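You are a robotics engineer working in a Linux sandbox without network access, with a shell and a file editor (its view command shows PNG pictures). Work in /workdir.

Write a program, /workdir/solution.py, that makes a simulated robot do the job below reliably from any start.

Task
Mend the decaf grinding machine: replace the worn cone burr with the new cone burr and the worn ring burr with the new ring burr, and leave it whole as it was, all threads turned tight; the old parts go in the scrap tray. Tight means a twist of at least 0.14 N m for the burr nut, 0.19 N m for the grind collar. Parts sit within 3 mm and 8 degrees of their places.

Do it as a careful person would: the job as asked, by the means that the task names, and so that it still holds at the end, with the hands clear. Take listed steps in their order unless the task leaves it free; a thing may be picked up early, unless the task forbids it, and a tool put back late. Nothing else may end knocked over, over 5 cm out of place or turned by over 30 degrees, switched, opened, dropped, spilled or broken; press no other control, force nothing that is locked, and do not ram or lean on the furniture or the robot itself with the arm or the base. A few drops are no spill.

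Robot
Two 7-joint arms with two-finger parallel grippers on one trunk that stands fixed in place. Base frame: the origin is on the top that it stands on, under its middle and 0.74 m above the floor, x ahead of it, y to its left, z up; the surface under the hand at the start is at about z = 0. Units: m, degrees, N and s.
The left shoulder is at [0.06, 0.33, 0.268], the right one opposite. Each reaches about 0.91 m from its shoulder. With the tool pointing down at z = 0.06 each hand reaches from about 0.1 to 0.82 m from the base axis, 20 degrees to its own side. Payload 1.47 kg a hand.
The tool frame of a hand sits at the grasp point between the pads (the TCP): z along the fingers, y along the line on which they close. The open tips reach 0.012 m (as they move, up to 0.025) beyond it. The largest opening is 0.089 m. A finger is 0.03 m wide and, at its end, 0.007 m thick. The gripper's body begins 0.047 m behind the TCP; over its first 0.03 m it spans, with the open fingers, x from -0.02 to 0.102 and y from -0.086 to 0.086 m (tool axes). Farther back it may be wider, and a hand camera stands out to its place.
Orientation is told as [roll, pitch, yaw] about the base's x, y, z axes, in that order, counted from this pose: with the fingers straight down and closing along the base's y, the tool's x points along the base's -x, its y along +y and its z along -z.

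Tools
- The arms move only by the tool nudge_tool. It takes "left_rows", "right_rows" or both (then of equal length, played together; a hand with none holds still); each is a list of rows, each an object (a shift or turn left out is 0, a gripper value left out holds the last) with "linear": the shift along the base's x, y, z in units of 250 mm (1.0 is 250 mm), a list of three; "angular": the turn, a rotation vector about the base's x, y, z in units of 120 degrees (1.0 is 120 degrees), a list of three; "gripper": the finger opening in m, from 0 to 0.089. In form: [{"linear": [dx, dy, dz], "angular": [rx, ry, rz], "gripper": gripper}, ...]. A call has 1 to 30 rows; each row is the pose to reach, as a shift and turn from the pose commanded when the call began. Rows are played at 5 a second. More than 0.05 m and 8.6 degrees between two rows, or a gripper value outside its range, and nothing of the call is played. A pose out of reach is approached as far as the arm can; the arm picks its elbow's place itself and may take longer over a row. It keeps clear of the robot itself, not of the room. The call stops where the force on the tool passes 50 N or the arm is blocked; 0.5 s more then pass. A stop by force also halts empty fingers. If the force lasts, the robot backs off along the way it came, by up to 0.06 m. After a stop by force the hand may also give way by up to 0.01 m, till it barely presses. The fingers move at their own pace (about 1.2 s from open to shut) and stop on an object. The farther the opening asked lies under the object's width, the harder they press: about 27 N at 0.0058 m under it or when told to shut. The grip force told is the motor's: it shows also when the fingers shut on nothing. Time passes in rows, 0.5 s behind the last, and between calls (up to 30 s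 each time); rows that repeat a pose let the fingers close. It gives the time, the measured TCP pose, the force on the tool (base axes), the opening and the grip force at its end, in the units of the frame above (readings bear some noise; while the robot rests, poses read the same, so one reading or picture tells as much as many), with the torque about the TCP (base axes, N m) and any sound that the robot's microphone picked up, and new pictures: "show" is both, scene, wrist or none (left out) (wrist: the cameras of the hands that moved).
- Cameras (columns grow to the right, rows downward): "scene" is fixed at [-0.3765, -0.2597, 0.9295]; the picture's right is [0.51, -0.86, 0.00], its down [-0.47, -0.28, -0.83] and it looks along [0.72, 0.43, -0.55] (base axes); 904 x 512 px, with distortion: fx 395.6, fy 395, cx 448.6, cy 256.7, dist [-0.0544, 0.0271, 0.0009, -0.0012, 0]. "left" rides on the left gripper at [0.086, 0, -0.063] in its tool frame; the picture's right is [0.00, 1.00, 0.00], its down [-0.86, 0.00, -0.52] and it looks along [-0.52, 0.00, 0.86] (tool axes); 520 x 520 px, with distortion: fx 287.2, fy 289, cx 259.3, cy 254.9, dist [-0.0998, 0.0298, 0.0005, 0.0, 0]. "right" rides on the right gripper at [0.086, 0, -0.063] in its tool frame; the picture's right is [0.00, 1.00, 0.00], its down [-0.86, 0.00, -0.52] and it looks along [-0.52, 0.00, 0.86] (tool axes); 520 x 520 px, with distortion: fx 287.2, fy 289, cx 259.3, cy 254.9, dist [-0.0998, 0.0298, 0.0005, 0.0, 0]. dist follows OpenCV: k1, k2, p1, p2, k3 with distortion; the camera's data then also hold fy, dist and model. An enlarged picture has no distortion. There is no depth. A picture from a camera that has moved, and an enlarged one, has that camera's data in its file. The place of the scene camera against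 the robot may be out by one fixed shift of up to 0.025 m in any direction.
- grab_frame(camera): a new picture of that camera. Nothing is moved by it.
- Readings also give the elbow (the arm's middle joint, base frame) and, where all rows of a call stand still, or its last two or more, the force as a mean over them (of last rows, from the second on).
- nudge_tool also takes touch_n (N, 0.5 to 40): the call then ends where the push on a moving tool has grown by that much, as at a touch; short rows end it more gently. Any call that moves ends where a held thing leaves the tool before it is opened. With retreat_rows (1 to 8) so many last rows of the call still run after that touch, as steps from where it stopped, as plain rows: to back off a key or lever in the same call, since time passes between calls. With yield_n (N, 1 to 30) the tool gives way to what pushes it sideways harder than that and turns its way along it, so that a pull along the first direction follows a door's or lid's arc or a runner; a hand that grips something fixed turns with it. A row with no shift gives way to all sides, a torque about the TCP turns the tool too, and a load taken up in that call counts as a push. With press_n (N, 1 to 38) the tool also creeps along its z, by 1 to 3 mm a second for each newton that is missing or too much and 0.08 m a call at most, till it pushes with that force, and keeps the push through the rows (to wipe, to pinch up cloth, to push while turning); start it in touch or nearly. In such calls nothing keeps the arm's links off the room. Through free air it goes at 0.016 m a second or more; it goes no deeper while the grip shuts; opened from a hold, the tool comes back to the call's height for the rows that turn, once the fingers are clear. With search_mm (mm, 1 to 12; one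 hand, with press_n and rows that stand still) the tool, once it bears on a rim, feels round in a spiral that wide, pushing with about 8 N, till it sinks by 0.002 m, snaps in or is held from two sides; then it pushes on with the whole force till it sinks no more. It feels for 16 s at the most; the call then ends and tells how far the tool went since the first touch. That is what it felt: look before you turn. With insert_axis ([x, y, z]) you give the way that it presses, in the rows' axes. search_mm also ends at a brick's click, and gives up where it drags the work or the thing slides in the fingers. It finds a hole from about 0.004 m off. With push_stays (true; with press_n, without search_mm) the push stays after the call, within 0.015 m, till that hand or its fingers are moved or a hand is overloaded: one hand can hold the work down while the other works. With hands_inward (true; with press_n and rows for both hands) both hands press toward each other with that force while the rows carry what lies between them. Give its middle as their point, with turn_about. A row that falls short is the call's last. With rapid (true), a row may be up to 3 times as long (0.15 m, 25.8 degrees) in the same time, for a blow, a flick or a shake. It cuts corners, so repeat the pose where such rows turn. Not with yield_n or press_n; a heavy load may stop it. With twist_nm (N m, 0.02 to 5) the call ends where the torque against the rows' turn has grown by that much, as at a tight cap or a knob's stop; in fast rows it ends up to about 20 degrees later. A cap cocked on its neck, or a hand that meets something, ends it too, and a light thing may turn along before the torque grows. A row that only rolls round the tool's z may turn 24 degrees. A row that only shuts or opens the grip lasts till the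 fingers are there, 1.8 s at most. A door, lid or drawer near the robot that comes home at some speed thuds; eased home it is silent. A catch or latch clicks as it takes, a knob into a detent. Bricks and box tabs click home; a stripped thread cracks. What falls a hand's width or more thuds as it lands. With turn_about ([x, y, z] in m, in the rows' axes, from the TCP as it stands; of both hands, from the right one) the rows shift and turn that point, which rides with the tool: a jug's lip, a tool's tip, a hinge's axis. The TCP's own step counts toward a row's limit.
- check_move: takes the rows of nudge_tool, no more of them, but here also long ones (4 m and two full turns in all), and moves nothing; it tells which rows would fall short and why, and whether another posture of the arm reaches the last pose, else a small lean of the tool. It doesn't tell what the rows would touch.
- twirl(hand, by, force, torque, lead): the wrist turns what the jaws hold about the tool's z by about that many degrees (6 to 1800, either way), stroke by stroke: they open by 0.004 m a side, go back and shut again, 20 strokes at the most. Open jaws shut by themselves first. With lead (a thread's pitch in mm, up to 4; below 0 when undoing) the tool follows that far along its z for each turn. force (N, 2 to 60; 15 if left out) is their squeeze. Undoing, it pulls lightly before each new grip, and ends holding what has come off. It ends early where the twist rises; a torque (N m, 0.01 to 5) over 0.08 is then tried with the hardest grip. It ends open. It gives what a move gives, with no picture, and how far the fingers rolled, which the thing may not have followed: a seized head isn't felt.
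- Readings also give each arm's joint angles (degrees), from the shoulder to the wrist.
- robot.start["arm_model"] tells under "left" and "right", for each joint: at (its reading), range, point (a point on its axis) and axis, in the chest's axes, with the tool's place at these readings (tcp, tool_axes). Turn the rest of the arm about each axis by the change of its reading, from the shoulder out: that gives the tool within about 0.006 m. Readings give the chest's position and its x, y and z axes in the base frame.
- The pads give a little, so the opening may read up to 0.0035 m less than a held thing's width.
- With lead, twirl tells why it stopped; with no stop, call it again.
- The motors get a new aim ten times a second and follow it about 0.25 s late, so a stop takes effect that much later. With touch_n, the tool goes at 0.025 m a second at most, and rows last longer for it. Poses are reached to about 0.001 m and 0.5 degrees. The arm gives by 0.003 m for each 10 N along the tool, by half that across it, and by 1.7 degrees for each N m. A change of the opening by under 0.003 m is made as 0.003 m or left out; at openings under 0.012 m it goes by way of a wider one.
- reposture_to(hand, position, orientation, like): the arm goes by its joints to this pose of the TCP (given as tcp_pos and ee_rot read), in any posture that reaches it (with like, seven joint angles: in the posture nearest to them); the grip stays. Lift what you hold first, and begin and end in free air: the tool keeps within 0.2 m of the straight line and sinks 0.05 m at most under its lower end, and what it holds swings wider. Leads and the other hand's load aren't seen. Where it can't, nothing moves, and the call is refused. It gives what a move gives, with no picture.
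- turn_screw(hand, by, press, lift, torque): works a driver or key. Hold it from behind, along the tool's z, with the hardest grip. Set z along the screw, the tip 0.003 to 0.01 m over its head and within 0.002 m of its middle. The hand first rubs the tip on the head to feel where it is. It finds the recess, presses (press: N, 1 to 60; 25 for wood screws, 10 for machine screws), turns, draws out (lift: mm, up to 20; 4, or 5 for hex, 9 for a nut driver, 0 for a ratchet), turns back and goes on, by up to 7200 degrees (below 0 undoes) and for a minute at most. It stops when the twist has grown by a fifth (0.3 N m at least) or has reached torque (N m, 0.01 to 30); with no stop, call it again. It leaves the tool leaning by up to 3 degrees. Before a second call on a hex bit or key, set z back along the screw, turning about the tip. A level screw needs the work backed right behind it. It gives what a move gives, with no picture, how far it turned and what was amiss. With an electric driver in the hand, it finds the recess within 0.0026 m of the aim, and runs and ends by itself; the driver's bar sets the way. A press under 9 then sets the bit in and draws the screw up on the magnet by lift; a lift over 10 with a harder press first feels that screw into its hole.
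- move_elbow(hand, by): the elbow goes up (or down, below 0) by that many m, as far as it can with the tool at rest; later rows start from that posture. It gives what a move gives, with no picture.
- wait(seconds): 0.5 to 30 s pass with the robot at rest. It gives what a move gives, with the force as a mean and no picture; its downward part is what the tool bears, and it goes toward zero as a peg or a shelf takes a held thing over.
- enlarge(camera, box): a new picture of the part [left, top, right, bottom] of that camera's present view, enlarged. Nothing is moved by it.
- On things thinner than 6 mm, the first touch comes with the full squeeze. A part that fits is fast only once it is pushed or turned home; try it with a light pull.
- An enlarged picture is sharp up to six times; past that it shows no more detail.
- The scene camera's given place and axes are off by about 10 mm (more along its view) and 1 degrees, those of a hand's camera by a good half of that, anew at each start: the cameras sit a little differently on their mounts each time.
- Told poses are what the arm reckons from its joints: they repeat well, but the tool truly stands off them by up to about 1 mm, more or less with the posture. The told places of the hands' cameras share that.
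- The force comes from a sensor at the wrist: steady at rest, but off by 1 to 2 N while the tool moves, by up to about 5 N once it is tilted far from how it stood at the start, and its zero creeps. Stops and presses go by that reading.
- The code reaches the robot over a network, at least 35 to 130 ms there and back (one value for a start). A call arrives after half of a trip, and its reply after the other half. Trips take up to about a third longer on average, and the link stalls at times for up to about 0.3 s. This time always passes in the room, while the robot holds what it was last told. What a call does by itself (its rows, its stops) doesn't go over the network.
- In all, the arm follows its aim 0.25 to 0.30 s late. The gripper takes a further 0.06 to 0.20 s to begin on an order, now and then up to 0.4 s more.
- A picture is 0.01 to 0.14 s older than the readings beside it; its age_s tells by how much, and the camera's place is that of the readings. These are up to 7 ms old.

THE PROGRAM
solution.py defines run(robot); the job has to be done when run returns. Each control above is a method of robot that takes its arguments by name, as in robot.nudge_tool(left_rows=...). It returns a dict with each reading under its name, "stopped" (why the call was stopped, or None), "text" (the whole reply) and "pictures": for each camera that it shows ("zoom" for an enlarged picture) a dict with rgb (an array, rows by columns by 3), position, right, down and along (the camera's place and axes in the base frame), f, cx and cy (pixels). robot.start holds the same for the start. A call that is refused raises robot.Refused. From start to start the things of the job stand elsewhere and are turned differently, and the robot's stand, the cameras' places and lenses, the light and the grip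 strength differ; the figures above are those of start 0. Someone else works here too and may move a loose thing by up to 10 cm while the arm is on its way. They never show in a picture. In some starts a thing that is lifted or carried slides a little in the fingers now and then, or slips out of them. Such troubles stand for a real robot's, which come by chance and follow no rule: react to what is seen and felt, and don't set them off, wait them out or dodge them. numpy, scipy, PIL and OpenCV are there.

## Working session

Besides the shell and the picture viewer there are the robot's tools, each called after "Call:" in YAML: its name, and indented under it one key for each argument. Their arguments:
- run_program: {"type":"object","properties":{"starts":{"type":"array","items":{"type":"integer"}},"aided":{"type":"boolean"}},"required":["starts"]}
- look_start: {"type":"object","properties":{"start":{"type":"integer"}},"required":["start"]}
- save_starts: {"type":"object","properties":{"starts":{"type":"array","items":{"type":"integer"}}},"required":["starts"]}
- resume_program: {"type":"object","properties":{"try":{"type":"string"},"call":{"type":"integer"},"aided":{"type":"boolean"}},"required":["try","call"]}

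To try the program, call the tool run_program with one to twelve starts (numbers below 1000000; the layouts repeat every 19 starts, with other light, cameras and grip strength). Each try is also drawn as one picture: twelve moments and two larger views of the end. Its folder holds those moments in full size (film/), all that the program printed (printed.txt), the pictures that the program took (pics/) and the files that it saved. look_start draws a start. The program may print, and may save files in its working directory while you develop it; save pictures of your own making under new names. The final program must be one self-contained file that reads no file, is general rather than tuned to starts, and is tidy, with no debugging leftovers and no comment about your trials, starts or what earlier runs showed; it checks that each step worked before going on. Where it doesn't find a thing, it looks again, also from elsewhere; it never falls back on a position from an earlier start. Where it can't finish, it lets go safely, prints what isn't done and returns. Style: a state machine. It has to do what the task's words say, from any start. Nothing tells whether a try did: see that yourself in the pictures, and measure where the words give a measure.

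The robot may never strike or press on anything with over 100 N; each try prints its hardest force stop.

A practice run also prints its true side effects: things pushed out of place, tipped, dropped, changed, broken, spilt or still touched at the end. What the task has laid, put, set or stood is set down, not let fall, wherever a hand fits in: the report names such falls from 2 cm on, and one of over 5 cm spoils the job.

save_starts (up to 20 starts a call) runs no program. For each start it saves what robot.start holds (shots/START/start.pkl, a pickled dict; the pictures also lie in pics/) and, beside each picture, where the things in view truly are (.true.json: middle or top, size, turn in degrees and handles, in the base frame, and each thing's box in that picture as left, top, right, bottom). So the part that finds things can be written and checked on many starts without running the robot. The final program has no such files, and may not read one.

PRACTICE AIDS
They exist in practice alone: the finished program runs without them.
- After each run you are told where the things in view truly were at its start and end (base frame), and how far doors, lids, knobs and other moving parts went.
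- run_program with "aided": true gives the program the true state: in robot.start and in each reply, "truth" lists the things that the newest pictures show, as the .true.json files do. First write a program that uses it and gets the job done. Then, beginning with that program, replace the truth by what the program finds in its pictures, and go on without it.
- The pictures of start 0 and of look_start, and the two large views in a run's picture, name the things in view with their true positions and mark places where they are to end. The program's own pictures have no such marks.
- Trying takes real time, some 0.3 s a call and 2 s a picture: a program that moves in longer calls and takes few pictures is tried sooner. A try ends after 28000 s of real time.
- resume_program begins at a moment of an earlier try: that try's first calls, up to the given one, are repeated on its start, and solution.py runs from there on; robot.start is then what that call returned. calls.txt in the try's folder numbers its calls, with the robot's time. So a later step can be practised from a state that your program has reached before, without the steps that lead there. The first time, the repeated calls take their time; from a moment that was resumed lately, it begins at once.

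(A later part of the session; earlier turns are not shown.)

Call:
run_program:
  starts: [25,26,27,28,29,30,31,32]
  aided: true

```text
start 25: the program ran to its end; ended at 719 s after 625 calls; force stops 0; side effects: none; picture: runs/031_start25/film.png
truly, at the start (base frame, m): decaf grinder middle [0.155, 0.068, 0.087], turned -81.0 degrees; new cone burr middle [0.301, 0.408, 0.018], turned -90.0 degrees; new ring burr middle [0.301, 0.34, 0.017], turned -90.0 degrees; dose hopper middle [0.177, 0.071, 0.197], turned -81.0 degrees; hopper lid middle [0.177, 0.071, 0.233], turned -81.0 degrees; catch cup middle [0.111, 0.061, 0.042], turned -81.0 degrees; grind collar middle [0.177, 0.071, 0.161], turned -81.0 degrees; burr scrap tray top [0.303, -0.281, 0.006], turned -79.0 degrees; burr change leaflet middle [0.56, -0.141, 0.293], turned -87.0 degrees; scrap tray middle [0.303, -0.281, 0.013], turned -79.0 degrees
truly, at the end (base frame, m): decaf grinder middle [0.155, 0.068, 0.087], turned -81.0 degrees; new cone burr middle [0.292, -0.248, 0.018], turned 45.0 degrees; new ring burr middle [0.301, 0.34, 0.017], turned -90.0 degrees; dose hopper middle [0.288, -0.117, 0.03], turned 21.0 degrees; hopper lid middle [0.289, -0.118, 0.066], turned 19.0 degrees; catch cup middle [0.111, 0.061, 0.042], turned -81.0 degrees; burr nut middle [0.192, -0.128, 0.008], turned -111.0 degrees; grind collar middle [0.313, 0.208, 0.018], turned -169.0 degrees; worn cone burr middle [0.182, 0.056, 0.161], turned -78.0 degrees; worn ring burr middle [0.307, -0.301, 0.017], turned -109.0 degrees; burr scrap tray top [0.303, -0.281, 0.006], turned -79.0 degrees; red napkin middle [0.264, -0.533, 0.018], its own corners [[0.197, -0.449, 0.005],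 [0.176, -0.61, 0.005], [0.356, -0.593, 0.005], [0.324, -0.449, 0.005]], 33% lying open; linen basket middle [0.266, -0.535, 0.018], turned -90.0 degrees; laundry basket middle [0.306, 0.598, 0.023], turned -90.0 degrees; spares tray middle [0.301, 0.37, 0.008], turned -90.0 degrees
The worn cone burr has slipped out of the fingers.
The worn cone burr has slipped out of the fingers.
The worn cone burr has slipped out of the fingers.
Hindered: the left hand found no way to look
Hindered: the left hand found no way to look
Hindered: the left hand found no way to look
Hindered: the left hand found no way to look
Hindered: the left hand found no way to look
Stopped: could not move freely with the new cone burr.
Not done: fit the new cone burr
Not done: fit the burr nut
Not done: fit the new ring burr
Not done: fit the grind collar
Not done: fit the hopper

start 26: the program ran to its end; ended at 263 s after 182 calls; force stops 0; side effects: none; picture: runs/031_start26/film.png
truly, at the start (base frame, m): decaf grinder middle [0.264, 0.095, 0.087], turned -106.0 degrees; new cone burr middle [0.251, 0.358, 0.018], turned -90.0 degrees; new ring burr middle [0.251, 0.29, 0.017], turned -90.0 degrees; dose hopper middle [0.285, 0.089, 0.197], turned -106.0 degrees; hopper lid middle [0.285, 0.089, 0.233], turned -106.0 degrees; catch cup middle [0.222, 0.107, 0.042], turned -106.0 degrees; grind collar middle [0.285, 0.089, 0.161], turned -106.0 degrees; burr scrap tray top [0.254, -0.374, 0.006], turned -98.0 degrees; burr change leaflet middle [0.543, -0.126, 0.293], turned -90.0 degrees; spares tray middle [0.251, 0.32, 0.008], turned -90.0 degrees
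truly, at the end (base frame, m): decaf grinder middle [0.264, 0.095, 0.087], turned -106.0 degrees; new cone burr middle [0.251, 0.358, 0.018], turned -90.0 degrees; new ring burr middle [0.251, 0.29, 0.017], turned -90.0 degrees; dose hopper middle [0.239, -0.128, 0.03], turned 56.0 degrees; hopper lid middle [0.239, -0.129, 0.066], turned 56.0 degrees; catch cup middle [0.222, 0.107, 0.042], turned -106.0 degrees; burr nut middle [0.285, 0.089, 0.172], turned -106.0 degrees; worn cone burr middle [0.285, 0.089, 0.152], turned -106.0 degrees; worn ring burr middle [0.285, 0.089, 0.151], turned -106.0 degrees; burr scrap tray top [0.254, -0.374, 0.006], turned -98.0 degrees; orange t-shirt middle [0.263, 0.554, 0.036], its own corners (two of the hem, then the upper outer ends) [[0.208, 0.472, 0.006], [0.2, 0.638, 0.013], [0.237, 0.605, 0.015], [0.259, 0.523, 0.005]], the middle of its top edge [0.272, 0.614, 0.009], 19% lying open; red napkin middle [0.214, -0.583, 0.018], its own corners [[0.147, -0.5, 0.005], [0.126, -0.66, 0.005], [0.306, -0.644, 0.005], [0.274, -0.499, 0.005]], 33% lying open; laundry basket middle [0.256, 0.548, 0.023], turned -90.0 degrees; linen basket middle [0.216, -0.585, 0.018], turned -90.0 degrees; scrap tray middle [0.254, -0.374, 0.013], turned -98.0 degrees
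The grind collar has slipped out of the fingers.
Stopped: could not grasp the grind collar.
Not done: take the grind collar off
Not done: put the worn ring burr in the scrap tray
Not done: take the burr nut off
Not done: put the worn cone burr in the scrap tray
Not done: fit the new cone burr
Not done: fit the burr nut
Not done: fit the new ring burr
Not done: fit the grind collar
Not done: fit the hopper

start 27: the program ran to its end; ended at 289 s after 208 calls; force stops 0; side effects: burr ring worn was dropped, not set down; picture: runs/031_start27/film.png
truly, at the start (base frame, m): decaf grinder middle [0.191, -0.056, 0.087], turned -73.0 degrees; new cone burr middle [0.304, 0.391, 0.018], turned -93.0 degrees; new ring burr middle [0.3, 0.324, 0.017], turned -93.0 degrees; dose hopper middle [0.212, -0.05, 0.197], turned -73.0 degrees; hopper lid middle [0.212, -0.05, 0.233], turned -73.0 degrees; catch cup middle [0.148, -0.069, 0.042], turned -73.0 degrees; grind collar middle [0.212, -0.05, 0.161], turned -73.0 degrees; burr scrap tray top [0.301, -0.348, 0.006], turned -96.0 degrees; burr change leaflet middle [0.573, -0.099, 0.293], turned -96.0 degrees
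truly, at the end (base frame, m): decaf grinder middle [0.191, -0.056, 0.087], turned -73.0 degrees; new cone burr middle [0.304, 0.391, 0.018], turned -93.0 degrees; new ring burr middle [0.3, 0.324, 0.017], turned -93.0 degrees; dose hopper middle [0.287, 0.148, 0.03], turned 41.0 degrees; hopper lid middle [0.287, 0.148, 0.066], turned 41.0 degrees; catch cup middle [0.148, -0.069, 0.042], turned -73.0 degrees; burr nut middle [0.212, -0.05, 0.172], turned -73.0 degrees; grind collar middle [0.299, -0.188, 0.018], turned 34.0 degrees; worn cone burr middle [0.212, -0.05, 0.152], turned -73.0 degrees; worn ring burr middle [0.237, -0.138, 0.024], turned -83.0 degrees; burr scrap tray top [0.301, -0.348, 0.006], turned -96.0 degrees; orange t-shirt middle [0.313, 0.604, 0.036], its own corners (two of the hem, then the upper outer ends) [[0.258, 0.522, 0.006], [0.249, 0.688, 0.013], [0.286, 0.655, 0.015], [0.309, 0.573, 0.005]], the middle of its top edge [0.322, 0.664, 0.009], 19% lying open; red napkin middle [0.264, -0.533, 0.018], its own corners [[0.197, -0.449, 0.005], [0.176, -0.61, 0.005], [0.356, -0.593, 0.005], [0.324, -0.449, 0.005]], 33% lying open; linen basket middle [0.266, -0.535, 0.018], turned -90.0 degrees; laundry basket middle [0.306, 0.598, 0.023], turned -90.0 degrees; scrap tray middle [0.301, -0.348, 0.013], turned -96.0 degrees
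The worn ring burr has slipped out of the fingers.
Stopped: could not grasp the worn ring burr.
Not done: put the worn ring burr in the scrap tray
Not done: take the burr nut off
Not done: put the worn cone burr in the scrap tray
Not done: fit the new cone burr
Not done: fit the burr nut
Not done: fit the new ring burr
Not done: fit the grind collar
Not done: fit the hopper

start 28: the program ran to its end; ended at 971 s after 630 calls; force stops 0; side effects: none; picture: runs/031_start28/film.png
truly, at the start (base frame, m): decaf grinder middle [0.207, -0.002, 0.087], turned -105.0 degrees; new cone burr middle [0.304, 0.46, 0.018], turned -91.0 degrees; new ring burr middle [0.303, 0.392, 0.017], turned -91.0 degrees; dose hopper middle [0.228, -0.007, 0.197], turned -105.0 degrees; hopper lid middle [0.228, -0.007, 0.233], turned -105.0 degrees; catch cup middle [0.165, 0.009, 0.042], turned -105.0 degrees; grind collar middle [0.228, -0.007, 0.161], turned -105.0 degrees; burr scrap tray top [0.304, -0.222, 0.006], turned -82.0 degrees; burr change leaflet middle [0.563, -0.127, 0.293], turned -88.0 degrees; cupping bowl middle [0.78, 0.165, 0.191], turned -90.0 degrees; cupping bowl middle [0.78, 0.27, 0.191], turned -90.0 degrees
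truly, at the end (base frame, m): decaf grinder middle [0.207, -0.002, 0.087], turned -105.0 degrees; new cone burr middle [0.228, -0.007, 0.152], turned -85.0 degrees; new ring burr middle [0.228, -0.008, 0.151], turned -86.0 degrees; dose hopper middle [0.281, 0.179, 0.03], turned -5.0 degrees; hopper lid middle [0.281, 0.18, 0.066], turned -5.0 degrees; catch cup middle [0.165, 0.009, 0.042], turned -105.0 degrees; burr nut middle [0.229, -0.007, 0.172], turned 161.0 degrees; grind collar middle [0.125, -0.142, 0.018], turned -68.0 degrees; worn cone burr middle [0.292, -0.186, 0.018], turned -61.0 degrees; worn ring burr middle [0.308, -0.242, 0.017], turned -115.0 degrees; burr scrap tray top [0.304, -0.222, 0.006], turned -82.0 degrees; red napkin middle [0.264, -0.483, 0.018], its own corners [[0.197, -0.399, 0.005], [0.176, -0.56, 0.005], [0.356, -0.543, 0.005], [0.324, -0.399, 0.005]], 33% lying open; orange t-shirt middle [0.313, 0.654, 0.036], its own corners (two of the hem, then the upper outer ends) [[0.258, 0.572, 0.006], [0.249, 0.738, 0.013], [0.286, 0.705, 0.015], [0.309, 0.623, 0.005]], the middle of its top edge [0.322, 0.714, 0.009], 19% lying open; linen basket middle [0.266, -0.485, 0.018], turned -90.0 degrees; spares tray middle [0.303, 0.422, 0.008], turned -91.0 degrees; laundry basket middle [0.306, 0.648, 0.023], turned -90.0 degrees
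The grind collar has slipped out of the fingers.
Stopped: there is no room on the table for the grind collar.
Not done: fit the grind collar
Not done: fit the hopper

start 29: the program ran to its end; ended at 443 s after 250 calls; force stops 0; side effects: none; picture: runs/031_start29/film.png
truly, at the start (base frame, m): decaf grinder middle [0.218, -0.076, 0.087], turned -124.0 degrees; new cone burr middle [0.251, 0.358, 0.018], turned -90.0 degrees; new ring burr middle [0.251, 0.29, 0.017], turned -90.0 degrees; dose hopper middle [0.236, -0.088, 0.197], turned -124.0 degrees; hopper lid middle [0.236, -0.088, 0.233], turned -124.0 degrees; catch cup middle [0.181, -0.051, 0.042], turned -124.0 degrees; grind collar middle [0.236, -0.088, 0.161], turned -124.0 degrees; burr scrap tray top [0.255, -0.376, 0.006], turned -97.0 degrees; burr change leaflet middle [0.548, -0.092, 0.293], turned -93.0 degrees; cupping bowl middle [0.73, 0.17, 0.191], turned -90.0 degrees
truly, at the end (base frame, m): decaf grinder middle [0.218, -0.076, 0.087], turned -124.0 degrees; new cone burr middle [0.251, 0.358, 0.018], turned -90.0 degrees; new ring burr middle [0.251, 0.29, 0.017], turned -90.0 degrees; dose hopper middle [0.224, 0.116, 0.03], turned -35.0 degrees; hopper lid middle [0.225, 0.116, 0.066], turned -36.0 degrees; catch cup middle [0.181, -0.051, 0.042], turned -124.0 degrees; burr nut middle [0.264, -0.244, 0.01], turned -3.0 degrees; grind collar middle [0.12, 0.112, 0.018], turned -129.0 degrees; worn cone burr middle [0.236, -0.088, 0.152], turned -124.0 degrees; worn ring burr middle [0.259, -0.353, 0.017], turned -156.0 degrees; burr scrap tray top [0.255, -0.376, 0.006], turned -97.0 degrees; orange t-shirt middle [0.263, 0.554, 0.036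], its own corners (two of the hem, then the upper outer ends) [[0.208, 0.472, 0.006], [0.2, 0.638, 0.013], [0.237, 0.605, 0.015], [0.259, 0.523, 0.005]], the middle of its top edge [0.272, 0.614, 0.009], 19% lying open; red napkin middle [0.214, -0.583, 0.018], its own corners [[0.147, -0.5, 0.005], [0.126, -0.66, 0.005], [0.306, -0.644, 0.005], [0.274, -0.499, 0.005]], 33% lying open; laundry basket middle [0.256, 0.548, 0.023], turned -90.0 degrees; linen basket middle [0.216, -0.585, 0.018], turned -90.0 degrees; scrap tray middle [0.255, -0.376, 0.013], turned -97.0 degrees
The burr nut has slipped out of the fingers.
Stopped: there is no room on the table for the burr nut.
Not done: take the burr nut off
Not done: put the worn cone burr in the scrap tray
Not done: fit the new cone burr
Not done: fit the burr nut
Not done: fit the new ring burr
Not done: fit the grind collar
Not done: fit the hopper

start 30: the program ran to its end; ended at 558 s after 389 calls; force stops 0; side effects: none; picture: runs/031_start30/film.png
truly, at the start (base frame, m): decaf grinder middle [0.131, 0.134, 0.087], turned -111.0 degrees; new cone burr middle [0.301, 0.408, 0.018], turned -90.0 degrees; new ring burr middle [0.301, 0.34, 0.017], turned -90.0 degrees; dose hopper middle [0.151, 0.126, 0.197], turned -111.0 degrees; hopper lid middle [0.151, 0.126, 0.233], turned -111.0 degrees; catch cup middle [0.09, 0.15, 0.042], turned -111.0 degrees; grind collar middle [0.151, 0.126, 0.161], turned -111.0 degrees; burr scrap tray top [0.301, -0.287, 0.006], turned -95.0 degrees; burr change leaflet middle [0.598, -0.107, 0.293], turned -89.0 degrees
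truly, at the end (base frame, m): decaf grinder middle [0.13, 0.134, 0.087], turned -111.0 degrees; new cone burr middle [0.322, 0.247, 0.013], turned 80.0 degrees; new ring burr middle [0.301, 0.34, 0.017], turned -90.0 degrees; dose hopper middle [0.252, -0.105, 0.03], turned -57.0 degrees; hopper lid middle [0.252, -0.105, 0.066], turned -57.0 degrees; catch cup middle [0.089, 0.15, 0.042], turned -111.0 degrees; grind collar middle [0.287, 0.05, 0.018], turned -164.0 degrees; worn cone burr middle [0.15, 0.126, 0.152], turned -111.0 degrees; worn ring burr middle [0.297, -0.306, 0.017], turned -26.0 degrees; burr scrap tray top [0.301, -0.287, 0.006], turned -95.0 degrees; orange t-shirt middle [0.313, 0.604, 0.036], its own corners (two of the hem, then the upper outer ends) [[0.258, 0.522, 0.006], [0.249, 0.688, 0.013], [0.286, 0.655, 0.015], [0.309, 0.573, 0.005]], the middle of its top edge [0.322, 0.664, 0.009], 19% lying open; red napkin middle [0.264, -0.533, 0.018], its own corners [[0.197, -0.449, 0.005], [0.176, -0.61, 0.005], [0.356, -0.593, 0.005], [0.324, -0.449, 0.005]], 33% lying open; linen basket middle [0.266, -0.535, 0.018], turned -90.0 degrees; laundry basket middle [0.306, 0.598, 0.023], turned -90.0 degrees; spares tray middle [0.301, 0.37, 0.008], turned -90.0 degrees
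The worn ring burr has slipped out of the fingers.
The burr nut has slipped out of the fingers.
The burr nut has slipped out of the fingers.
The burr nut has slipped out of the fingers.
Hindered: the right hand was stopped on its way: out of reach
Hindered: the right hand was stopped on its way: out of reach
Hindered: the right hand was stopped on its way: out of reach
Hindered: the right hand was stopped on its way: out of reach
Hindered: the right hand was stopped on its way: out of reach
Stopped: could not move freely with the burr nut.
Not done: take the burr nut off
Not done: put the worn cone burr in the scrap tray
Not done: fit the new cone burr
Not done: fit the burr nut
Not done: fit the new ring burr
Not done: fit the grind collar
Not done: fit the hopper

start 31: the program ran to its end; ended at 361 s after 259 calls; force stops 0; side effects: burr ring worn was dropped, not set down; picture: runs/031_start31/film.png
truly, at the start (base frame, m): decaf grinder middle [0.283, 0.23, 0.087], turned -87.0 degrees; new cone burr middle [0.301, 0.458, 0.018], turned -90.0 degrees; new ring burr middle [0.301, 0.39, 0.017], turned -90.0 degrees; dose hopper middle [0.305, 0.231, 0.197], turned -87.0 degrees; hopper lid middle [0.305, 0.23, 0.233], turned -87.0 degrees; catch cup middle [0.239, 0.228, 0.042], turned -87.0 degrees; grind collar middle [0.305, 0.231, 0.161], turned -87.0 degrees; burr scrap tray top [0.304, -0.224, 0.006], turned -96.0 degrees; probe thermometer middle [0.749, -0.357, 0.169], turned -100.0 degrees; burr change leaflet middle [0.572, 0.007, 0.293], turned -94.0 degrees; scrap tray middle [0.304, -0.224, 0.013], turned -96.0 degrees; red napkin middle [0.264, -0.483, 0.018], its own corners [[0.197, -0.4, 0.005], [0.176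, -0.56, 0.005], [0.356, -0.544, 0.005], [0.324, -0.399, 0.005]], 33% lying open; bench brush middle [0.75, -0.13, 0.167], turned -82.0 degrees; linen basket middle [0.266, -0.485, 0.018], turned -90.0 degrees
truly, at the end (base frame, m): decaf grinder middle [0.29, 0.218, 0.087], turned -50.0 degrees; new cone burr middle [0.301, 0.458, 0.018], turned -90.0 degrees; new ring burr middle [0.301, 0.39, 0.017], turned -90.0 degrees; dose hopper middle [0.264, -0.018, 0.03], turned -18.0 degrees; hopper lid middle [0.265, -0.019, 0.066], turned -19.0 degrees; catch cup middle [0.247, 0.199, 0.042], turned -60.0 degrees; burr nut middle [0.307, 0.232, 0.172], turned -50.0 degrees; grind collar middle [0.144, -0.116, 0.018], turned 2.0 degrees; worn cone burr middle [0.307, 0.232, 0.152], turned -50.0 degrees; worn ring burr middle [0.199, 0.059, 0.024], turned -164.0 degrees; burr scrap tray top [0.304, -0.224, 0.006], turned -96.0 degrees; red napkin middle [0.264, -0.483, 0.018], its own corners [[0.197, -0.4, 0.005], [0.176, -0.56, 0.005], [0.356, -0.544, 0.005], [0.324, -0.399, 0.005]], 33% lying open; orange t-shirt middle [0.313, 0.654, 0.036], its own corners (two of the hem, then the upper outer ends) [[0.258, 0.572, 0.006], [0.25, 0.738, 0.013], [0.287, 0.705, 0.015], [0.309, 0.623, 0.005]], the middle of its top edge [0.322, 0.714, 0.009], 19% lying open; linen basket middle [0.266, -0.485, 0.018], turned -90.0 degrees; spares tray middle [0.301, 0.42, 0.008], turned -90.0 degrees; laundry basket middle [0.306, 0.648, 0.023], turned -90.0 degrees
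The grind collar has slipped out of the fingers.
Hindered: the grind collar would not turn: stopped in row 13 (right hand): the held thing left the tool; the commanded pose is now the measured one
The worn ring burr has slipped out of the fingers.
Stopped: could not grasp the worn ring burr.
Not done: put the worn ring burr in the scrap tray
Not done: take the burr nut off
Not done: put the worn cone burr in the scrap tray
Not done: fit the new cone burr
Not done: fit the burr nut
Not done: fit the new ring burr
Not done: fit the grind collar
Not done: fit the hopper

start 32: the program ran to its end; ended at 921 s after 564 calls; force stops 0; side effects: none; picture: runs/031_start32/film.png
truly, at the start (base frame, m): decaf grinder middle [0.149, -0.046, 0.087], turned -95.0 degrees; new cone burr middle [0.301, 0.408, 0.018], turned -90.0 degrees; new ring burr middle [0.301, 0.34, 0.017], turned -90.0 degrees; dose hopper middle [0.171, -0.048, 0.197], turned -95.0 degrees; hopper lid middle [0.171, -0.048, 0.233], turned -95.0 degrees; catch cup middle [0.105, -0.042, 0.042], turned -95.0 degrees; grind collar middle [0.171, -0.048, 0.161], turned -95.0 degrees; burr scrap tray top [0.301, -0.31, 0.006], turned -90.0 degrees; burr change leaflet middle [0.553, -0.123, 0.293], turned -89.0 degrees; scrap tray middle [0.301, -0.31, 0.013], turned -90.0 degrees
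truly, at the end (base frame, m): decaf grinder middle [0.149, -0.046, 0.087], turned -95.0 degrees; new cone burr middle [0.324, 0.257, 0.012], turned -75.0 degrees; new ring burr middle [0.301, 0.34, 0.017], turned -90.0 degrees; dose hopper middle [0.276, 0.112, 0.03], turned -3.0 degrees; hopper lid middle [0.276, 0.112, 0.066], turned -3.0 degrees; catch cup middle [0.105, -0.042, 0.042], turned -95.0 degrees; burr nut middle [0.276, 0.221, 0.008], turned 159.0 degrees; grind collar middle [0.299, -0.127, 0.018], turned 99.0 degrees; worn cone burr middle [0.289, -0.273, 0.018], turned -73.0 degrees; worn ring burr middle [0.301, -0.329, 0.017], turned 131.0 degrees; burr scrap tray top [0.301, -0.31, 0.006], turned -90.0 degrees; orange t-shirt middle [0.313, 0.604, 0.036], its own corners (two of the hem, then the upper outer ends) [[0.258, 0.522, 0.006], [0.249, 0.688, 0.013], [0.286, 0.655, 0.015], [0.309, 0.573, 0.005]], the middle of its top edge [0.322, 0.664, 0.009], 19% lying open; red napkin middle [0.264, -0.533, 0.018], its own corners [[0.197, -0.449, 0.005], [0.176, -0.61, 0.005], [0.356, -0.593, 0.005], [0.324, -0.449, 0.005]], 33% lying open; linen basket middle [0.266, -0.535, 0.018], turned -90.0 degrees; laundry basket middle [0.306, 0.598, 0.023], turned -90.0 degrees; spares tray middle [0.301, 0.37, 0.008], turned -90.0 degrees
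The worn ring burr has slipped out of the fingers.
The new cone burr has slipped out of the fingers.
Stopped: could not set down the new cone burr.
Not done: fit the new cone burr
Not done: fit the burr nut
Not done: fit the new ring burr
Not done: fit the grind collar
Not done: fit the hopper
```

```bash
cd /workdir; python3 dev/sum.py 031 | cut -c1-1500
```

```text
##### 031_start25

  INJECT worn cone burr scrap 187.8,43.1,250.0 DROP recover@223 search@227 [F unknown tilt 13 at 182.0,56.0,161.0] [T lying tilt 13] pick_up@269 (None) make_room@276 pick_up@277 (yaw 86 lean 0 room 15) lift@283 set_down@284 [T lying tilt 13] pick_up@300 (yaw -244 lean 0 room 18) search@308 [T lying tilt 13] pick_up@315 (yaw 9 lean 0 room 7) lift@322 
  NATURAL DROP recover@323 search@324 [T lying tilt 13] pick_up@332 (yaw 9 lean 0 room 7) lift@338 
  NATURAL DROP recover@339 search@340 [T lying tilt 13] pick_up@348 (yaw 24 lean 0 room 6) lift@354 set_down@355 [T lying tilt 13] search@369 !! Hindered the left hand found no way to look back_off@414 pick_up@415 (yaw 91 lean 0 room 20) [F upright tilt 0 at 292.0,-248.0,18.0] search@420 !! Hindered the left hand found no way to look back_off@466 pick_up@467 (yaw 91 lean 0 room 19) [F upright tilt 0 at 292.0,-248.0,18.0] search@472 !! Hindered the left hand found no way to look back_off@518 pick_up@519 (yaw 91 lean 0 room 21) [F upright tilt 0 at 292.0,-248.0,18.0] search@524 !! Hindered the left hand found no way to look back_off@570 pick_up@571 (yaw 91 lean 0 room 21) [F upright tilt 0 at 292.0,-248.0,18.0] search@576 !! Hindered the left hand found no way to look back_off@622 !! Failure could not move freely with the new cone burr give_up@622 finish@623 
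  END 719.1 [('new cone burr', 'left', 'machine'), ('burr nut', 'right', 'machine'), ('new ring burr', 'left', 'machine'), ('grind collar', 'right', 'machine'), ('hopper', 'right', 'machine')]
##### 031_start26

  INJECT grind collar loose 283.5,41.4,250.0 DROP recover@105 grasp@109 grasp@119 !! Failure could not grasp the grind collar give_up@179 finish@180 
  END 262.8 [('grind collar', 'right', 'loose'), ('worn ring burr', 'right', 'scrap'), ('burr nut', 'right', 'loose'), ('worn cone burr', 'right', 'scrap'), ('new cone burr', 'left', 'machine'), ('burr 
##### 031_start27

  INJECT worn ring burr scrap 228.0,-101.6,250.0 DROP recover@131 grasp@135 grasp@145 !! Failure could not grasp the worn ring burr give_up@205 finish@206 
  END 289.4 [('worn ring burr', 'right', 'scrap'), ('burr nut', 'right', 'loose'), ('worn cone burr', 'right', 'scrap'), ('new cone burr', 'left', 'machine'), ('burr nut', 'right', 'machine'), ('new rin
##### 031_start28

  INJECT grind collar loose 258.8,95.7,250.0 DROP recover@105 search@106 [F unknown tilt 180 at 371.0,180.0,18.0] [F unknown tilt 180 at 371.0,180.0,18.0] [T inverted tilt 180] pick_up@168 (yaw 14 lean 0 room 2) lift@174 set_down@175 [T inverted tilt 180] pick_up@191 (yaw -36 lean 50 room 9) lift@198 set_down@199 [T lying tilt 96] pick_up@218 (yaw -196 lean -20 room 13) lift@225 set_down@226 [T upright tilt 0] grasp@246 !! Failure there is no room on the table for the grind collar give_up@614 finish@626 
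  END 970.9 [('grind collar', 'right', 'machine'), ('hopper', 'right', 'machine')]
##### 031_start29

  INJECT burr nut loose 253.5,66.4,250.0 DROP recover@198 search@199 [T lying tilt 88] pick_up@206 (yaw -63 lean 10 room 8) lift@213 set_down@214 [T lying tilt 88] pick_up@234 (yaw -269 lean -20 room 11) lift@241 set_down@242 !! Failure there is no room on the table for the burr nut give_up@242 finish@246 
  END 442.7 [('burr nut', 'right', 'loose'), ('worn cone burr', 'right', 'scrap'), ('new cone burr', 'left', 'machine'), ('burr nut', 'right', 'machine'), ('new ring burr', 'left', 'machine'), ('grind c
##### 031_start30

  INJECT worn ring burr scrap 151.0,126.5,227.5 DROP recover@147 grasp@151 loosen@159 lift@160 set_down@162 [T upright tilt 0] grasp@177 
  INJECT burr nut loose 234.1,158.9,250.0 DROP recover@271 search@272 [T inverted tilt 180] pick_up@287 (None) make_room@294 pick_up@295 (yaw 268 lean 50 room 12) lift@302 set_down@303 
  NATURAL DROP recover@317 search@318 [T lying tilt 180] pick_up@327 (yaw 270 lean 0 room 18) lift@333 
  NATURAL DROP recover@334 search@335 [T lying tilt 180] pick_up@343 (yaw 125 lean -20 room 11) lift@350 set_down@351 [T lying tilt 180] pick_up@372 (yaw -100 lean 0 room 28) !! Hindered the right hand was stopped on its way: out of reach back_off@374 pick_up@375 (yaw -72 lean 0 room 23) !! Hindered the right hand was stopped on its way: out of reach back_off@377 pick_up@378 (yaw -44 lean 0 room 11) !! Hindered the right hand was stopped on its way: out of reach back_off@380 pick_up@381 (yaw -16 lean 0 room 11) !! Hindered the right hand was stopped on its way: out of reach back_off@383 pick_up@384 (yaw -180 lean 0 room 11) !! Hindered the right hand was stopped on its way: out of reach back_off@386 !! Failure could not move freely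 with the burr nut give_up@386 finish@387 
  END 557.6 [('burr nut', 'right', 'loose'), ('worn cone burr', 'right', 'scrap'), ('new cone burr', 'left', 'machine'), ('burr nut', 'right', 'machine'), ('new ring burr', 'left', 'machine'), ('grind c
##### 031_start31

  INJECT grind collar loose 304.4,231.7,210.4 DROP recover@101 grasp@106 !! Hindered the grind collar would not turn: stopped in row 13 (right hand): the held thin back_off@135 grasp@137 loosen@145 lift@149 set_down@151 [T upright tilt 0] grasp@167 
  INJECT worn ring burr scrap 306.0,200.8,250.0 DROP recover@182 grasp@186 grasp@196 !! Failure could not grasp the worn ring burr give_up@256 finish@257 
  END 360.8 [('worn ring burr', 'right', 'scrap'), ('burr nut', 'right', 'loose'), ('worn cone burr', 'right', 'scrap'), ('new cone burr', 'left', 'machine'), ('burr nut', 'right', 'machine'), ('new rin
##### 031_start32

  INJECT worn ring burr scrap 238.0,-196.6,250.0 DROP recover@130 search@131 [T upright tilt 0] pick_up@138 (yaw -269 lean 0 room 20) [T upright tilt 0] lift@147 set_down@149 [T upright tilt 0] grasp@164 
  INJECT new cone burr machine 300.3,408.2,74.9 DROP recover@274 search@275 [T lying tilt 0] pick_up@283 (yaw 86 lean 0 room 16) lift@289 set_down@290 [T lying tilt 0] pick_up@308 (yaw 263 lean 0 room 17) lift@314 set_down@315 [T lying tilt 0] pick_up@333 (yaw 262 lean 0 room 16) lift@339 set_down@340 [T lying tilt 0] pick_up@358 (yaw 262 lean -20 room 13) lift@365 set_down@366 [T lying tilt 105] pick_up@386 (yaw 270 lean -20 room 10) lift@393 set_down@394 [T lying tilt 0] pick_up@414 (yaw 84 lean 0 room 16) lift@420 set_down@421 [T lying tilt 0] pick_up@439 (yaw 262 lean 0 room 16) lift@445 set_down@446 [T lying tilt 0] pick_up@464 (yaw 262 lean 0 room 16) lift@470 set_down@471 [T lying tilt 0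] pick_up@489 (yaw 262 lean 0 room 16) lift@495 set_down@496 [T lying tilt 0] pick_up@514 (yaw 263 lean 0 room 16) lift@520 set_down@521 [T lying tilt 0] pick_up@539 (yaw 276 lean 0 room 15) lift@545 set_down@546 !! Failure could not set down the new cone burr give_up@546 finish@562 
  END 921.3 [('new cone burr', 'left', 'machine'), ('burr nut', 'right', 'machine'), ('new ring burr', 'left', 'machine'), ('grind collar', 'right', 'machine'), ('hopper', 'right', 'machine')]
```

```bash
cd /workdir; awk '/INJECT grind/{f=1} f' runs/031_start31/log.txt | cut -c1-200 | head -62
```

```text
INJECT grind collar loose 304.4,231.7,210.4
  #101 156s mv r  p=304.2,230.9,245.2 r=-0.2,-0.1,26.5 F=-0.1,0.0,-0.2 Tz=0.0 g=67.2 
!! Dropped 
== recover grind collar (after call 101, 156s)
PRINT The grind collar has slipped out of the fingers.
  #102 158s mv r  p=304.2,231.0,245.1 r=-0.2,-0.1,26.5 F=0.1,0.0,-0.1 Tz=0.0 g=87.2 
  #103 check_move r 
  #104 159s mv r  p=304.2,230.4,248.9 r=-0.2,-0.1,26.5 F=0.0,0.1,0.1 Tz=0.0 g=87.2 
  #105 160s mv r  p=380.1,215.6,249.3 r=-0.1,0.2,-15.7 F=-0.1,0.2,0.1 Tz=0.01 g=87.2 
  #106 enlarge r 
   * find_rim 304.5,231.6 z=185 r=20.51 q=0.98 s=0.77
== grasp grind collar (after call 106, 160s)
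  #107 check_move r 
  #108 165s mv r  p=236.3,194.7,249.9 r=0.0,0.2,-155.6 F=0.2,-0.3,0.0 Tz=0.0 g=87.2 
  #109 enlarge r 
   * find_rim 304.3,231.9 z=179 r=7.04 q=1.00 s=0.83
   * sight_machine None axis=304.3,231.9 [true 305.0,231.0,167.0 tilt 0]
  #110 168s mv r  p=304.0,232.4,249.7 r=0.2,0.1,106.5 F=0.5,-0.2,-0.1 Tz=0.0 g=87.2 
  #111 169s mv r  p=304.0,232.3,220.2 r=0.1,0.1,106.6 F=0.0,0.1,-0.1 Tz=0.01 g=87.2 
  #112 172s mv r {'touch_n': 4} p=303.5,232.5,178.0 r=0.1,0.1,106.6 F=-0.2,-0.1,0.1 Tz=0.01 g=87.2 
  #113 174s mv r  p=304.2,232.4,178.1 r=-0.1,-0.1,106.6 F=2.3,3.5,0.0 Tz=0.0 g=62.8 
  #114 enlarge r 
   * find_rim 305.1,230.8 z=187 r=20.14 q=0.86 s=0.77
   * seen_in_hand grind collar 28.4 true x,y=1.6,-0.4 hold=29.1 tilt=0 believed off=0.5 hold=28.6
== loosen grind collar (after call 114, 174s)
  #115 176s mv r  p=304.1,232.4,178.1 r=-0.1,-0.1,106.6 F=2.9,4.2,-1.5 Tz=0.01 g=62.8 
  #116 176s mv r  p=304.2,232.4,178.1 r=-0.1,-0.1,106.6 F=2.4,3.3,0.0 Tz=0.01 g=62.8 
   * is_fast True
  #117 180s mv r  p=303.8,231.7,178.0 r=-0.3,0.1,26.1 F=0.2,-4.0,0.0 Tz=-0.32 g=62.8 
  #118 181s mv r  p=303.8,231.7,178.0 r=-0.3,0.1,26.1 F=0.4,-3.6,-0.3 Tz=-0.31 g=62.8 
  #119 182s mv r  p=303.8,231.7,178.0 r=-0.3,0.1,26.1 F=-0.3,-5.1,0.4 Tz=-0.31 g=62.8 
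   * is_fast True
  #120 184s mv r  p=303.8,231.6,177.9 r=-0.3,0.1,26.1 F=0.1,0.0,-0.2 Tz=0.0 g=75.6 
  #121 187s mv r  p=304.3,232.6,178.7 r=0.0,0.2,106.4 F=0.0,0.1,-0.1 Tz=0.0 g=75.6 
  #122 189s mv r  p=303.8,232.1,179.3 r=0.0,0.2,106.4 F=0.1,0.1,0.2 Tz=0.0 g=62.0 
  #123 193s mv r  p=305.1,230.2,178.5 r=-0.3,0.4,25.9 F=0.4,-4.2,0.2 Tz=-0.55 g=62.0 
  #124 194s mv r  p=305.1,230.2,178.5 r=-0.3,0.4,25.9 F=0.9,-3.3,0.1 Tz=-0.56 g=62.0 
  #125 195s mv r  p=305.1,230.2,178.5 r=-0.3,0.4,25.9 F=0.1,-4.8,0.8 Tz=-0.52 g=62.0 
   * is_fast True
  #126 197s mv r  p=305.1,230.2,178.5 r=-0.3,0.3,25.9 F=0.0,0.1,0.2 Tz=0.01 g=74.8 
  #127 200s mv r  p=303.9,232.3,179.0 r=-0.1,0.2,106.6 F=-0.1,0.0,0.0 Tz=0.01 g=74.8 
  #128 202s mv r  p=305.7,232.0,179.7 r=-0.3,0.0,106.5 F=3.6,0.9,0.4 Tz=0.04 g=62.8 
  #129 205s mv r  p=305.4,229.2,178.2 r=-0.6,0.1,26.1 F=1.5,-6.2,0.0 Tz=-0.32 g=62.8 
  #130 207s mv r  p=305.3,229.2,178.3 r=-0.6,0.1,26.2 F=1.4,-6.1,-0.2 Tz=-0.32 g=62.8 
  #131 207s mv r  p=305.3,229.2,178.3 r=-0.6,0.0,26.2 F=1.7,-5.0,0.8 Tz=-0.3 g=62.8 
   * is_fast True
  #132 209s mv r  p=305.3,229.1,178.2 r=-0.6,0.0,26.2 F=0.1,0.1,-0.2 Tz=0.0 g=75.2 
  #133 212s mv r  p=305.5,232.5,179.5 r=0.0,0.3,106.7 F=-0.1,0.2,-0.2 Tz=0.01 g=75.2 
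  #134 214s mv r  p=307.5,232.8,180.3 r=-0.3,0.1,106.3 F=3.1,1.2,0.5 Tz=0.02 g=62.4 
  #135 218s mv r  p=306.0,231.7,178.3 r=-0.2,-0.1,25.9 F=1.8,-0.4,-0.2 Tz=-0.29 g=62.4 stopped in row 13 (right hand): the held thing left the tool
!! Hindered the grind collar would not turn: stopped in row 13 (right hand): the held thing left the tool; the commanded pose is now the measured one
PRINT Hindered: the grind collar would not turn: stopped in row 13 (right hand): the held thing left the tool; the commanded pose is now the measured one
== back_off grind collar (after call 135, 218s)
  #136 219s mv r  p=306.0,231.7,178.3 r=-0.3,0.0,25.9 F=0.1,0.1,0.0 Tz=0.0 g=86.8 
  #137 220s mv r  p=306.4,231.0,249.9 r=-0.3,-0.1,25.9 F=0.1,0.2,-0.8 Tz=0.0 g=86.8 
== grasp grind collar (after call 137, 220s)
  #138 check_move r 
  #139 226s mv r  p=239.1,196.6,250.2 r=-0.1,-0.2,-156.0 F=0.0,0.1,-0.2 Tz=0.0 g=86.8 
  #140 enlarge r 
   * find_rim 307.0,232.4 z=179 r=7.05 q=1.00 s=0.83
   * sight_machine None axis=307.0,232.4 [true 307.0,232.0,167.0 tilt 0]
  #141 229s mv r  p=307.9,232.1,250.2 r=0.0,0.1,106.0 F=-0.1,0.2,-0.3 Tz=-0.01 g=86.8 
```

```bash
cd /workdir; awk '/== pick_up grind collar \(after call 5/{f=1} f' runs/031_start28/log.txt | cut -c1-200 | grep -v "check_move r $" | head -90
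```

```text
== pick_up grind collar (after call 563, 907s)
  #564 check_move r right hand would fall short: row 4, 5, 6, 7 (row 4: the arm would meet the robot's body; short by 0.09 m and 38.0 degrees; another posture of the arm 
  #565 check_move r right hand would fall short: row 4, 5, 6, 7 (row 4: the arm would meet the robot's body; short by 0.089 m and 40.0 degrees; another posture of the arm
  #566 check_move r right hand would fall short: row 4, 5, 6, 7 (row 4: the arm would meet the robot's body; short by 0.083 m and 41.0 degrees; another posture of the arm
  #567 check_move r right hand would fall short: row 7 (row 7: joint 1, 2 at its end (1 is at the shoulder); short by 0.089 m and 0.0 degrees; another posture of the arm 
  #568 check_move r right hand would fall short: row 4, 5, 6, 7 (row 4: the arm would meet the robot's body; short by 0.089 m and 34.0 degrees; another posture of the arm
  #569 check_move r right hand would fall short: row 7 (row 7: joint 1, 2 at its end (1 is at the shoulder); short by 0.089 m and 0.0 degrees; another posture of the arm 
  #570 check_move r right hand would fall short: row 4, 7 (row 4: the arm would meet the robot's body; short by 0.078 m and 27.0 degrees; another posture of the arm reach
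  #571 check_move r right hand would fall short: row 7 (row 7: joint 1, 2 at its end (1 is at the shoulder); short by 0.089 m and 0.0 degrees; another posture of the arm 
  #572 check_move r right hand would fall short: row 7 (row 7: joint 1, 2 at its end (1 is at the shoulder); short by 0.09 m and 0.0 degrees; another posture of the arm r
  #573 check_move r right hand would fall short: row 7 (row 7: joint 1, 2 at its end (1 is at the shoulder); short by 0.089 m and 0.0 degrees; another posture of the arm 
  #574 check_move r right hand would fall short: row 4, 5, 6, 7 (row 4: the arm would meet the robot's body; short by 0.082 m and 37.0 degrees; another posture of the arm
  #575 check_move r right hand would fall short: row 4, 5, 6, 7 (row 4: the arm would meet the robot's body; short by 0.066 m and 33.0 degrees; another posture of the arm
  #576 check_move r right hand would fall short: row 7 (row 7: joint 1, 2 at its end (1 is at the shoulder); short by 0.083 m and 0.0 degrees; another posture of the arm 
  #577 check_move r right hand would fall short: row 7 (row 7: joint 1, 2 at its end (1 is at the shoulder); short by 0.102 m and 0.0 degrees; another posture of the arm 
  #578 check_move r right hand would fall short: row 4, 5, 6, 7 (row 4: the arm would meet the robot's body; short by 0.087 m and 37.0 degrees; another posture of the arm
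  #579 check_move r right hand would fall short: row 4, 5, 6, 7 (row 4: the arm would meet the robot's body; short by 0.079 m and 33.0 degrees; another posture of the arm
  #580 check_move r right hand would fall short: row 7 (row 7: joint 1, 2 at its end (1 is at the shoulder); short by 0.09 m and 0.0 degrees; another posture of the arm r
  #581 check_move r right hand would fall short: row 7 (row 7: joint 1, 2 at its end (1 is at the shoulder); short by 0.118 m and 0.0 degrees; another posture of the arm 
  #582 check_move r right hand would fall short: row 5, 6, 7 (row 5: joint 1, 7 at its end (1 is at the shoulder); short by 0.051 m and 28.0 degrees; another posture of t
  #583 check_move r right hand would fall short: row 5, 6, 7 (row 5: joint 1, 7 at its end (1 is at the shoulder); short by 0.02 m and 10.0 degrees; another posture of th
  #584 check_move r right hand would fall short: row 4 (row 4: the arm would meet the robot's body; short by 0.077 m and 30.0 degrees; another posture of the arm reaches 
  #585 check_move r right hand would fall short: row 7 (row 7: joint 1, 2 at its end (1 is at the shoulder); short by 0.085 m and 0.0 degrees; another posture of the arm 
  #586 check_move r right hand would fall short: row 4 (row 4: the arm would meet the robot's body; short by 0.072 m and 30.0 degrees; another posture of the arm reaches 
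  #587 check_move r right hand would fall short: row 7 (row 7: joint 1, 2 at its end (1 is at the shoulder); short by 0.12 m and 0.0 degrees; another posture of the arm r
  #588 check_move r right hand would fall short: row 4, 5, 6 (row 4: the arm would meet the robot's body; short by 0.081 m and 37.0 degrees; another posture of the arm re
  #589 check_move r right hand would fall short: row 7 (row 7: joint 1, 2 at its end (1 is at the shoulder); short by 0.119 m and 0.0 degrees; another posture of the arm 
  #590 check_move r right hand would fall short: row 5, 6, 7 (row 5: joint 1, 7 at its end (1 is at the shoulder); short by 0.052 m and 28.0 degrees; another posture of t
  #591 check_move r right hand would fall short: row 4, 5, 6, 7 (row 4: the arm would meet the robot's body; short by 0.084 m and 32.0 degrees; another posture of the arm
  #592 check_move r right hand would fall short: row 4 (row 4: the arm would meet the robot's body; short by 0.072 m and 28.0 degrees; another posture of the arm reaches 
  #593 check_move r right hand would fall short: row 7 (row 7: joint 1, 2 at its end (1 is at the shoulder); short by 0.131 m and 0.0 degrees; another posture of the arm 
   * choose_grip yaw -11 lean 50 room 17
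  #596 916s mv r  p=193.1,-154.9,249.3 r=0.1,0.3,-11.0 F=-0.7,-1.2,-0.4 Tz=0.01 g=0.0 
  #597 918s mv r  p=193.7,-155.6,149.3 r=0.3,0.2,-11.1 F=-0.5,-0.4,0.1 Tz=0.02 g=0.0 
  #598 enlarge r 
   * find_rim 125.3,-142.2 z=36 r=20.44 q=1.00 s=0.80
   * sight_part True 125.3,-142.2 foot 0.0 upright [true 125.0,-142.0,18.0 tilt 0]
  #599 919s mv r  p=193.0,-155.2,250.0 r=0.5,0.2,-11.1 F=-0.5,-0.3,-0.1 Tz=0.0 g=0.0 
  #600 921s mv r  p=131.5,-143.2,250.1 r=0.2,0.0,-11.1 F=-0.7,-0.6,0.2 Tz=0.02 g=75.2 
  #601 923s mv r  p=132.2,-143.2,250.3 r=0.3,50.2,-11.0 F=0.3,0.3,-1.0 Tz=0.05 g=86.3 
  #602 924s mv r  p=131.6,-143.4,200.0 r=0.2,50.2,-11.0 F=0.1,0.6,-0.8 Tz=0.09 g=86.3 
  #603 930s mv r {'touch_n': 4} p=131.9,-143.1,81.3 r=0.2,50.3,-11.0 F=0.3,0.2,-1.0 Tz=0.04 g=86.3 
  #604 934s mv r {'touch_n': 4} p=132.4,-142.8,30.8 r=0.3,50.3,-10.9 F=-0.1,0.5,-0.9 Tz=0.07 g=86.3 
  #605 936s mv r  p=132.2,-143.3,29.8 r=0.2,50.2,-11.0 F=0.5,0.9,-0.9 Tz=0.08 g=61.5 
== lift grind collar (after call 605, 936s)
  #606 938s mv r  p=132.2,-143.3,250.6 r=-0.1,50.5,-11.3 F=0.3,0.7,-2.5 Tz=0.08 g=61.5 
== set_down grind collar (after call 606, 938s)
  #607 check_move r right hand would fall short: row 7 (row 7: joint 1, 2 at its end (1 is at the shoulder); short by 0.09 m and 0.0 degrees; another posture of the arm r
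  #608 check_move r right hand would fall short: row 7 (row 7: joint 1, 2 at its end (1 is at the shoulder); short by 0.009 m and 0.0 degrees; another posture of the arm 
  #609 check_move r right hand would fall short: row 7 (row 7: joint 1, 7 at its end (1 is at the shoulder); short by 0.022 m and 1.0 degrees; another posture of the arm 
  #610 check_move r right hand would fall short: row 7 (row 7: joint 1, 2 at its end (1 is at the shoulder); short by 0.085 m and 0.0 degrees; another posture of the arm 
   * choose_place (None, {0, 50})
  #611 check_move r right hand would fall short: row 7 (row 7: joint 1, 2 at its end (1 is at the shoulder); short by 0.09 m and 0.0 degrees; another posture of the arm r
  #612 check_move r right hand would fall short: row 7 (row 7: joint 1, 2 at its end (1 is at the shoulder); short by 0.009 m and 0.0 degrees; another posture of the arm 
  #613 check_move r right hand would fall short: row 7 (row 7: joint 1, 7 at its end (1 is at the shoulder); short by 0.022 m and 1.0 degrees; another posture of the arm 
  #614 check_move r right hand would fall short: row 7 (row 7: joint 1, 2 at its end (1 is at the shoulder); short by 0.085 m and 0.0 degrees; another posture of the arm 
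   * choose_place (None, {0, 50})
!! Failure there is no room on the table for the grind collar
PRINT Stopped: there is no room on the table for the grind collar.
== give_up grind collar (after call 614, 938s)
  #615 check_move r right hand would fall short: row 7 (row 7: joint 1, 2 at its end (1 is at the shoulder); short by 0.09 m and 0.0 degrees; another posture of the arm r
  #616 check_move r right hand would fall short: row 7 (row 7: joint 1, 2 at its end (1 is at the shoulder); short by 0.009 m and 0.0 degrees; another posture of the arm 
  #617 check_move r right hand would fall short: row 7 (row 7: joint 1, 7 at its end (1 is at the shoulder); short by 0.022 m and 1.0 degrees; another posture of the arm 
  #618 check_move r right hand would fall short: row 7 (row 7: joint 1, 2 at its end (1 is at the shoulder); short by 0.085 m and 0.0 degrees; another posture of the arm 
   * choose_place (None, {0, 50})
  #619 check_move r right hand would fall short: row 7 (row 7: joint 1, 2 at its end (1 is at the shoulder); short by 0.09 m and 0.0 degrees; another posture of the arm r
  #620 check_move r right hand would fall short: row 7 (row 7: joint 1, 2 at its end (1 is at the shoulder); short by 0.009 m and 0.0 degrees; another posture of the arm 
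  #621 check_move r right hand would fall short: row 7 (row 7: joint 1, 7 at its end (1 is at the shoulder); short by 0.022 m and 1.0 degrees; another posture of the arm 
  #622 check_move r right hand would fall short: row 7 (row 7: joint 1, 2 at its end (1 is at the shoulder); short by 0.085 m and 0.0 degrees; another posture of the arm 
   * choose_place (None, {0, 50})
  #623 948s mv r {'touch_n': 3.0} p=132.2,-143.1,163.9 r=0.3,50.1,-11.1 F=0.4,0.6,-2.7 Tz=0.07 g=61.5 
  #624 954s mv r {'touch_n': 3.0} p=132.3,-143.0,75.0 r=0.2,50.1,-11.1 F=0.4,0.3,-2.5 Tz=0.06 g=61.5 
  #625 958s mv r {'touch_n': 3.0} p=132.6,-143.2,29.8 r=0.2,50.2,-11.1 F=0.5,0.7,-0.8 Tz=0.09 g=61.5 stopped in row 17 (right hand): TOUCH
  #626 960s mv r  p=132.6,-143.3,29.8 r=0.2,50.2,-11.1 F=0.0,0.6,-0.9 Tz=0.08 g=81.7 
== finish grind collar (after call 626, 960s)
  #627 962s mv l  p=259.5,520.8,419.9 r=-0.1,-0.1,-180.0 F=0.0,0.2,0.5 Tz=0.0 g=35.7 
  #628 964s mv r  p=131.9,-143.5,250.2 r=-0.2,50.1,-11.4 F=0.2,0.5,-1.3 Tz=0.07 g=81.7 
  #629 966s mv r  p=131.6,-142.9,250.0 r=0.2,0.2,-11.2 F=-0.3,-0.2,-0.2 Tz=0.01 g=81.7 
  #630 971s mv r  p=259.3,-520.4,420.3 r=-0.2,0.0,179.8 F=0.0,-0.2,0.0 Tz=0.02 g=81.7 
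PRINT Not done: fit the grind collar
PRINT Not done: fit the hopper
END 970.9 [('grind collar', 'right', 'machine'), ('hopper', 'right', 'machine')]
TRUTH {'new cone burr': {'name': 'new cone burr', 'centre': [0.228, -0.007, 0.152], 'size': [0.031, 0.031, 0.024], 'yaw': -85.0, 'tilt': 0, 'foot_top_z': [0.14, 0.164]}, 'new ring burr': {'name': 'new
```

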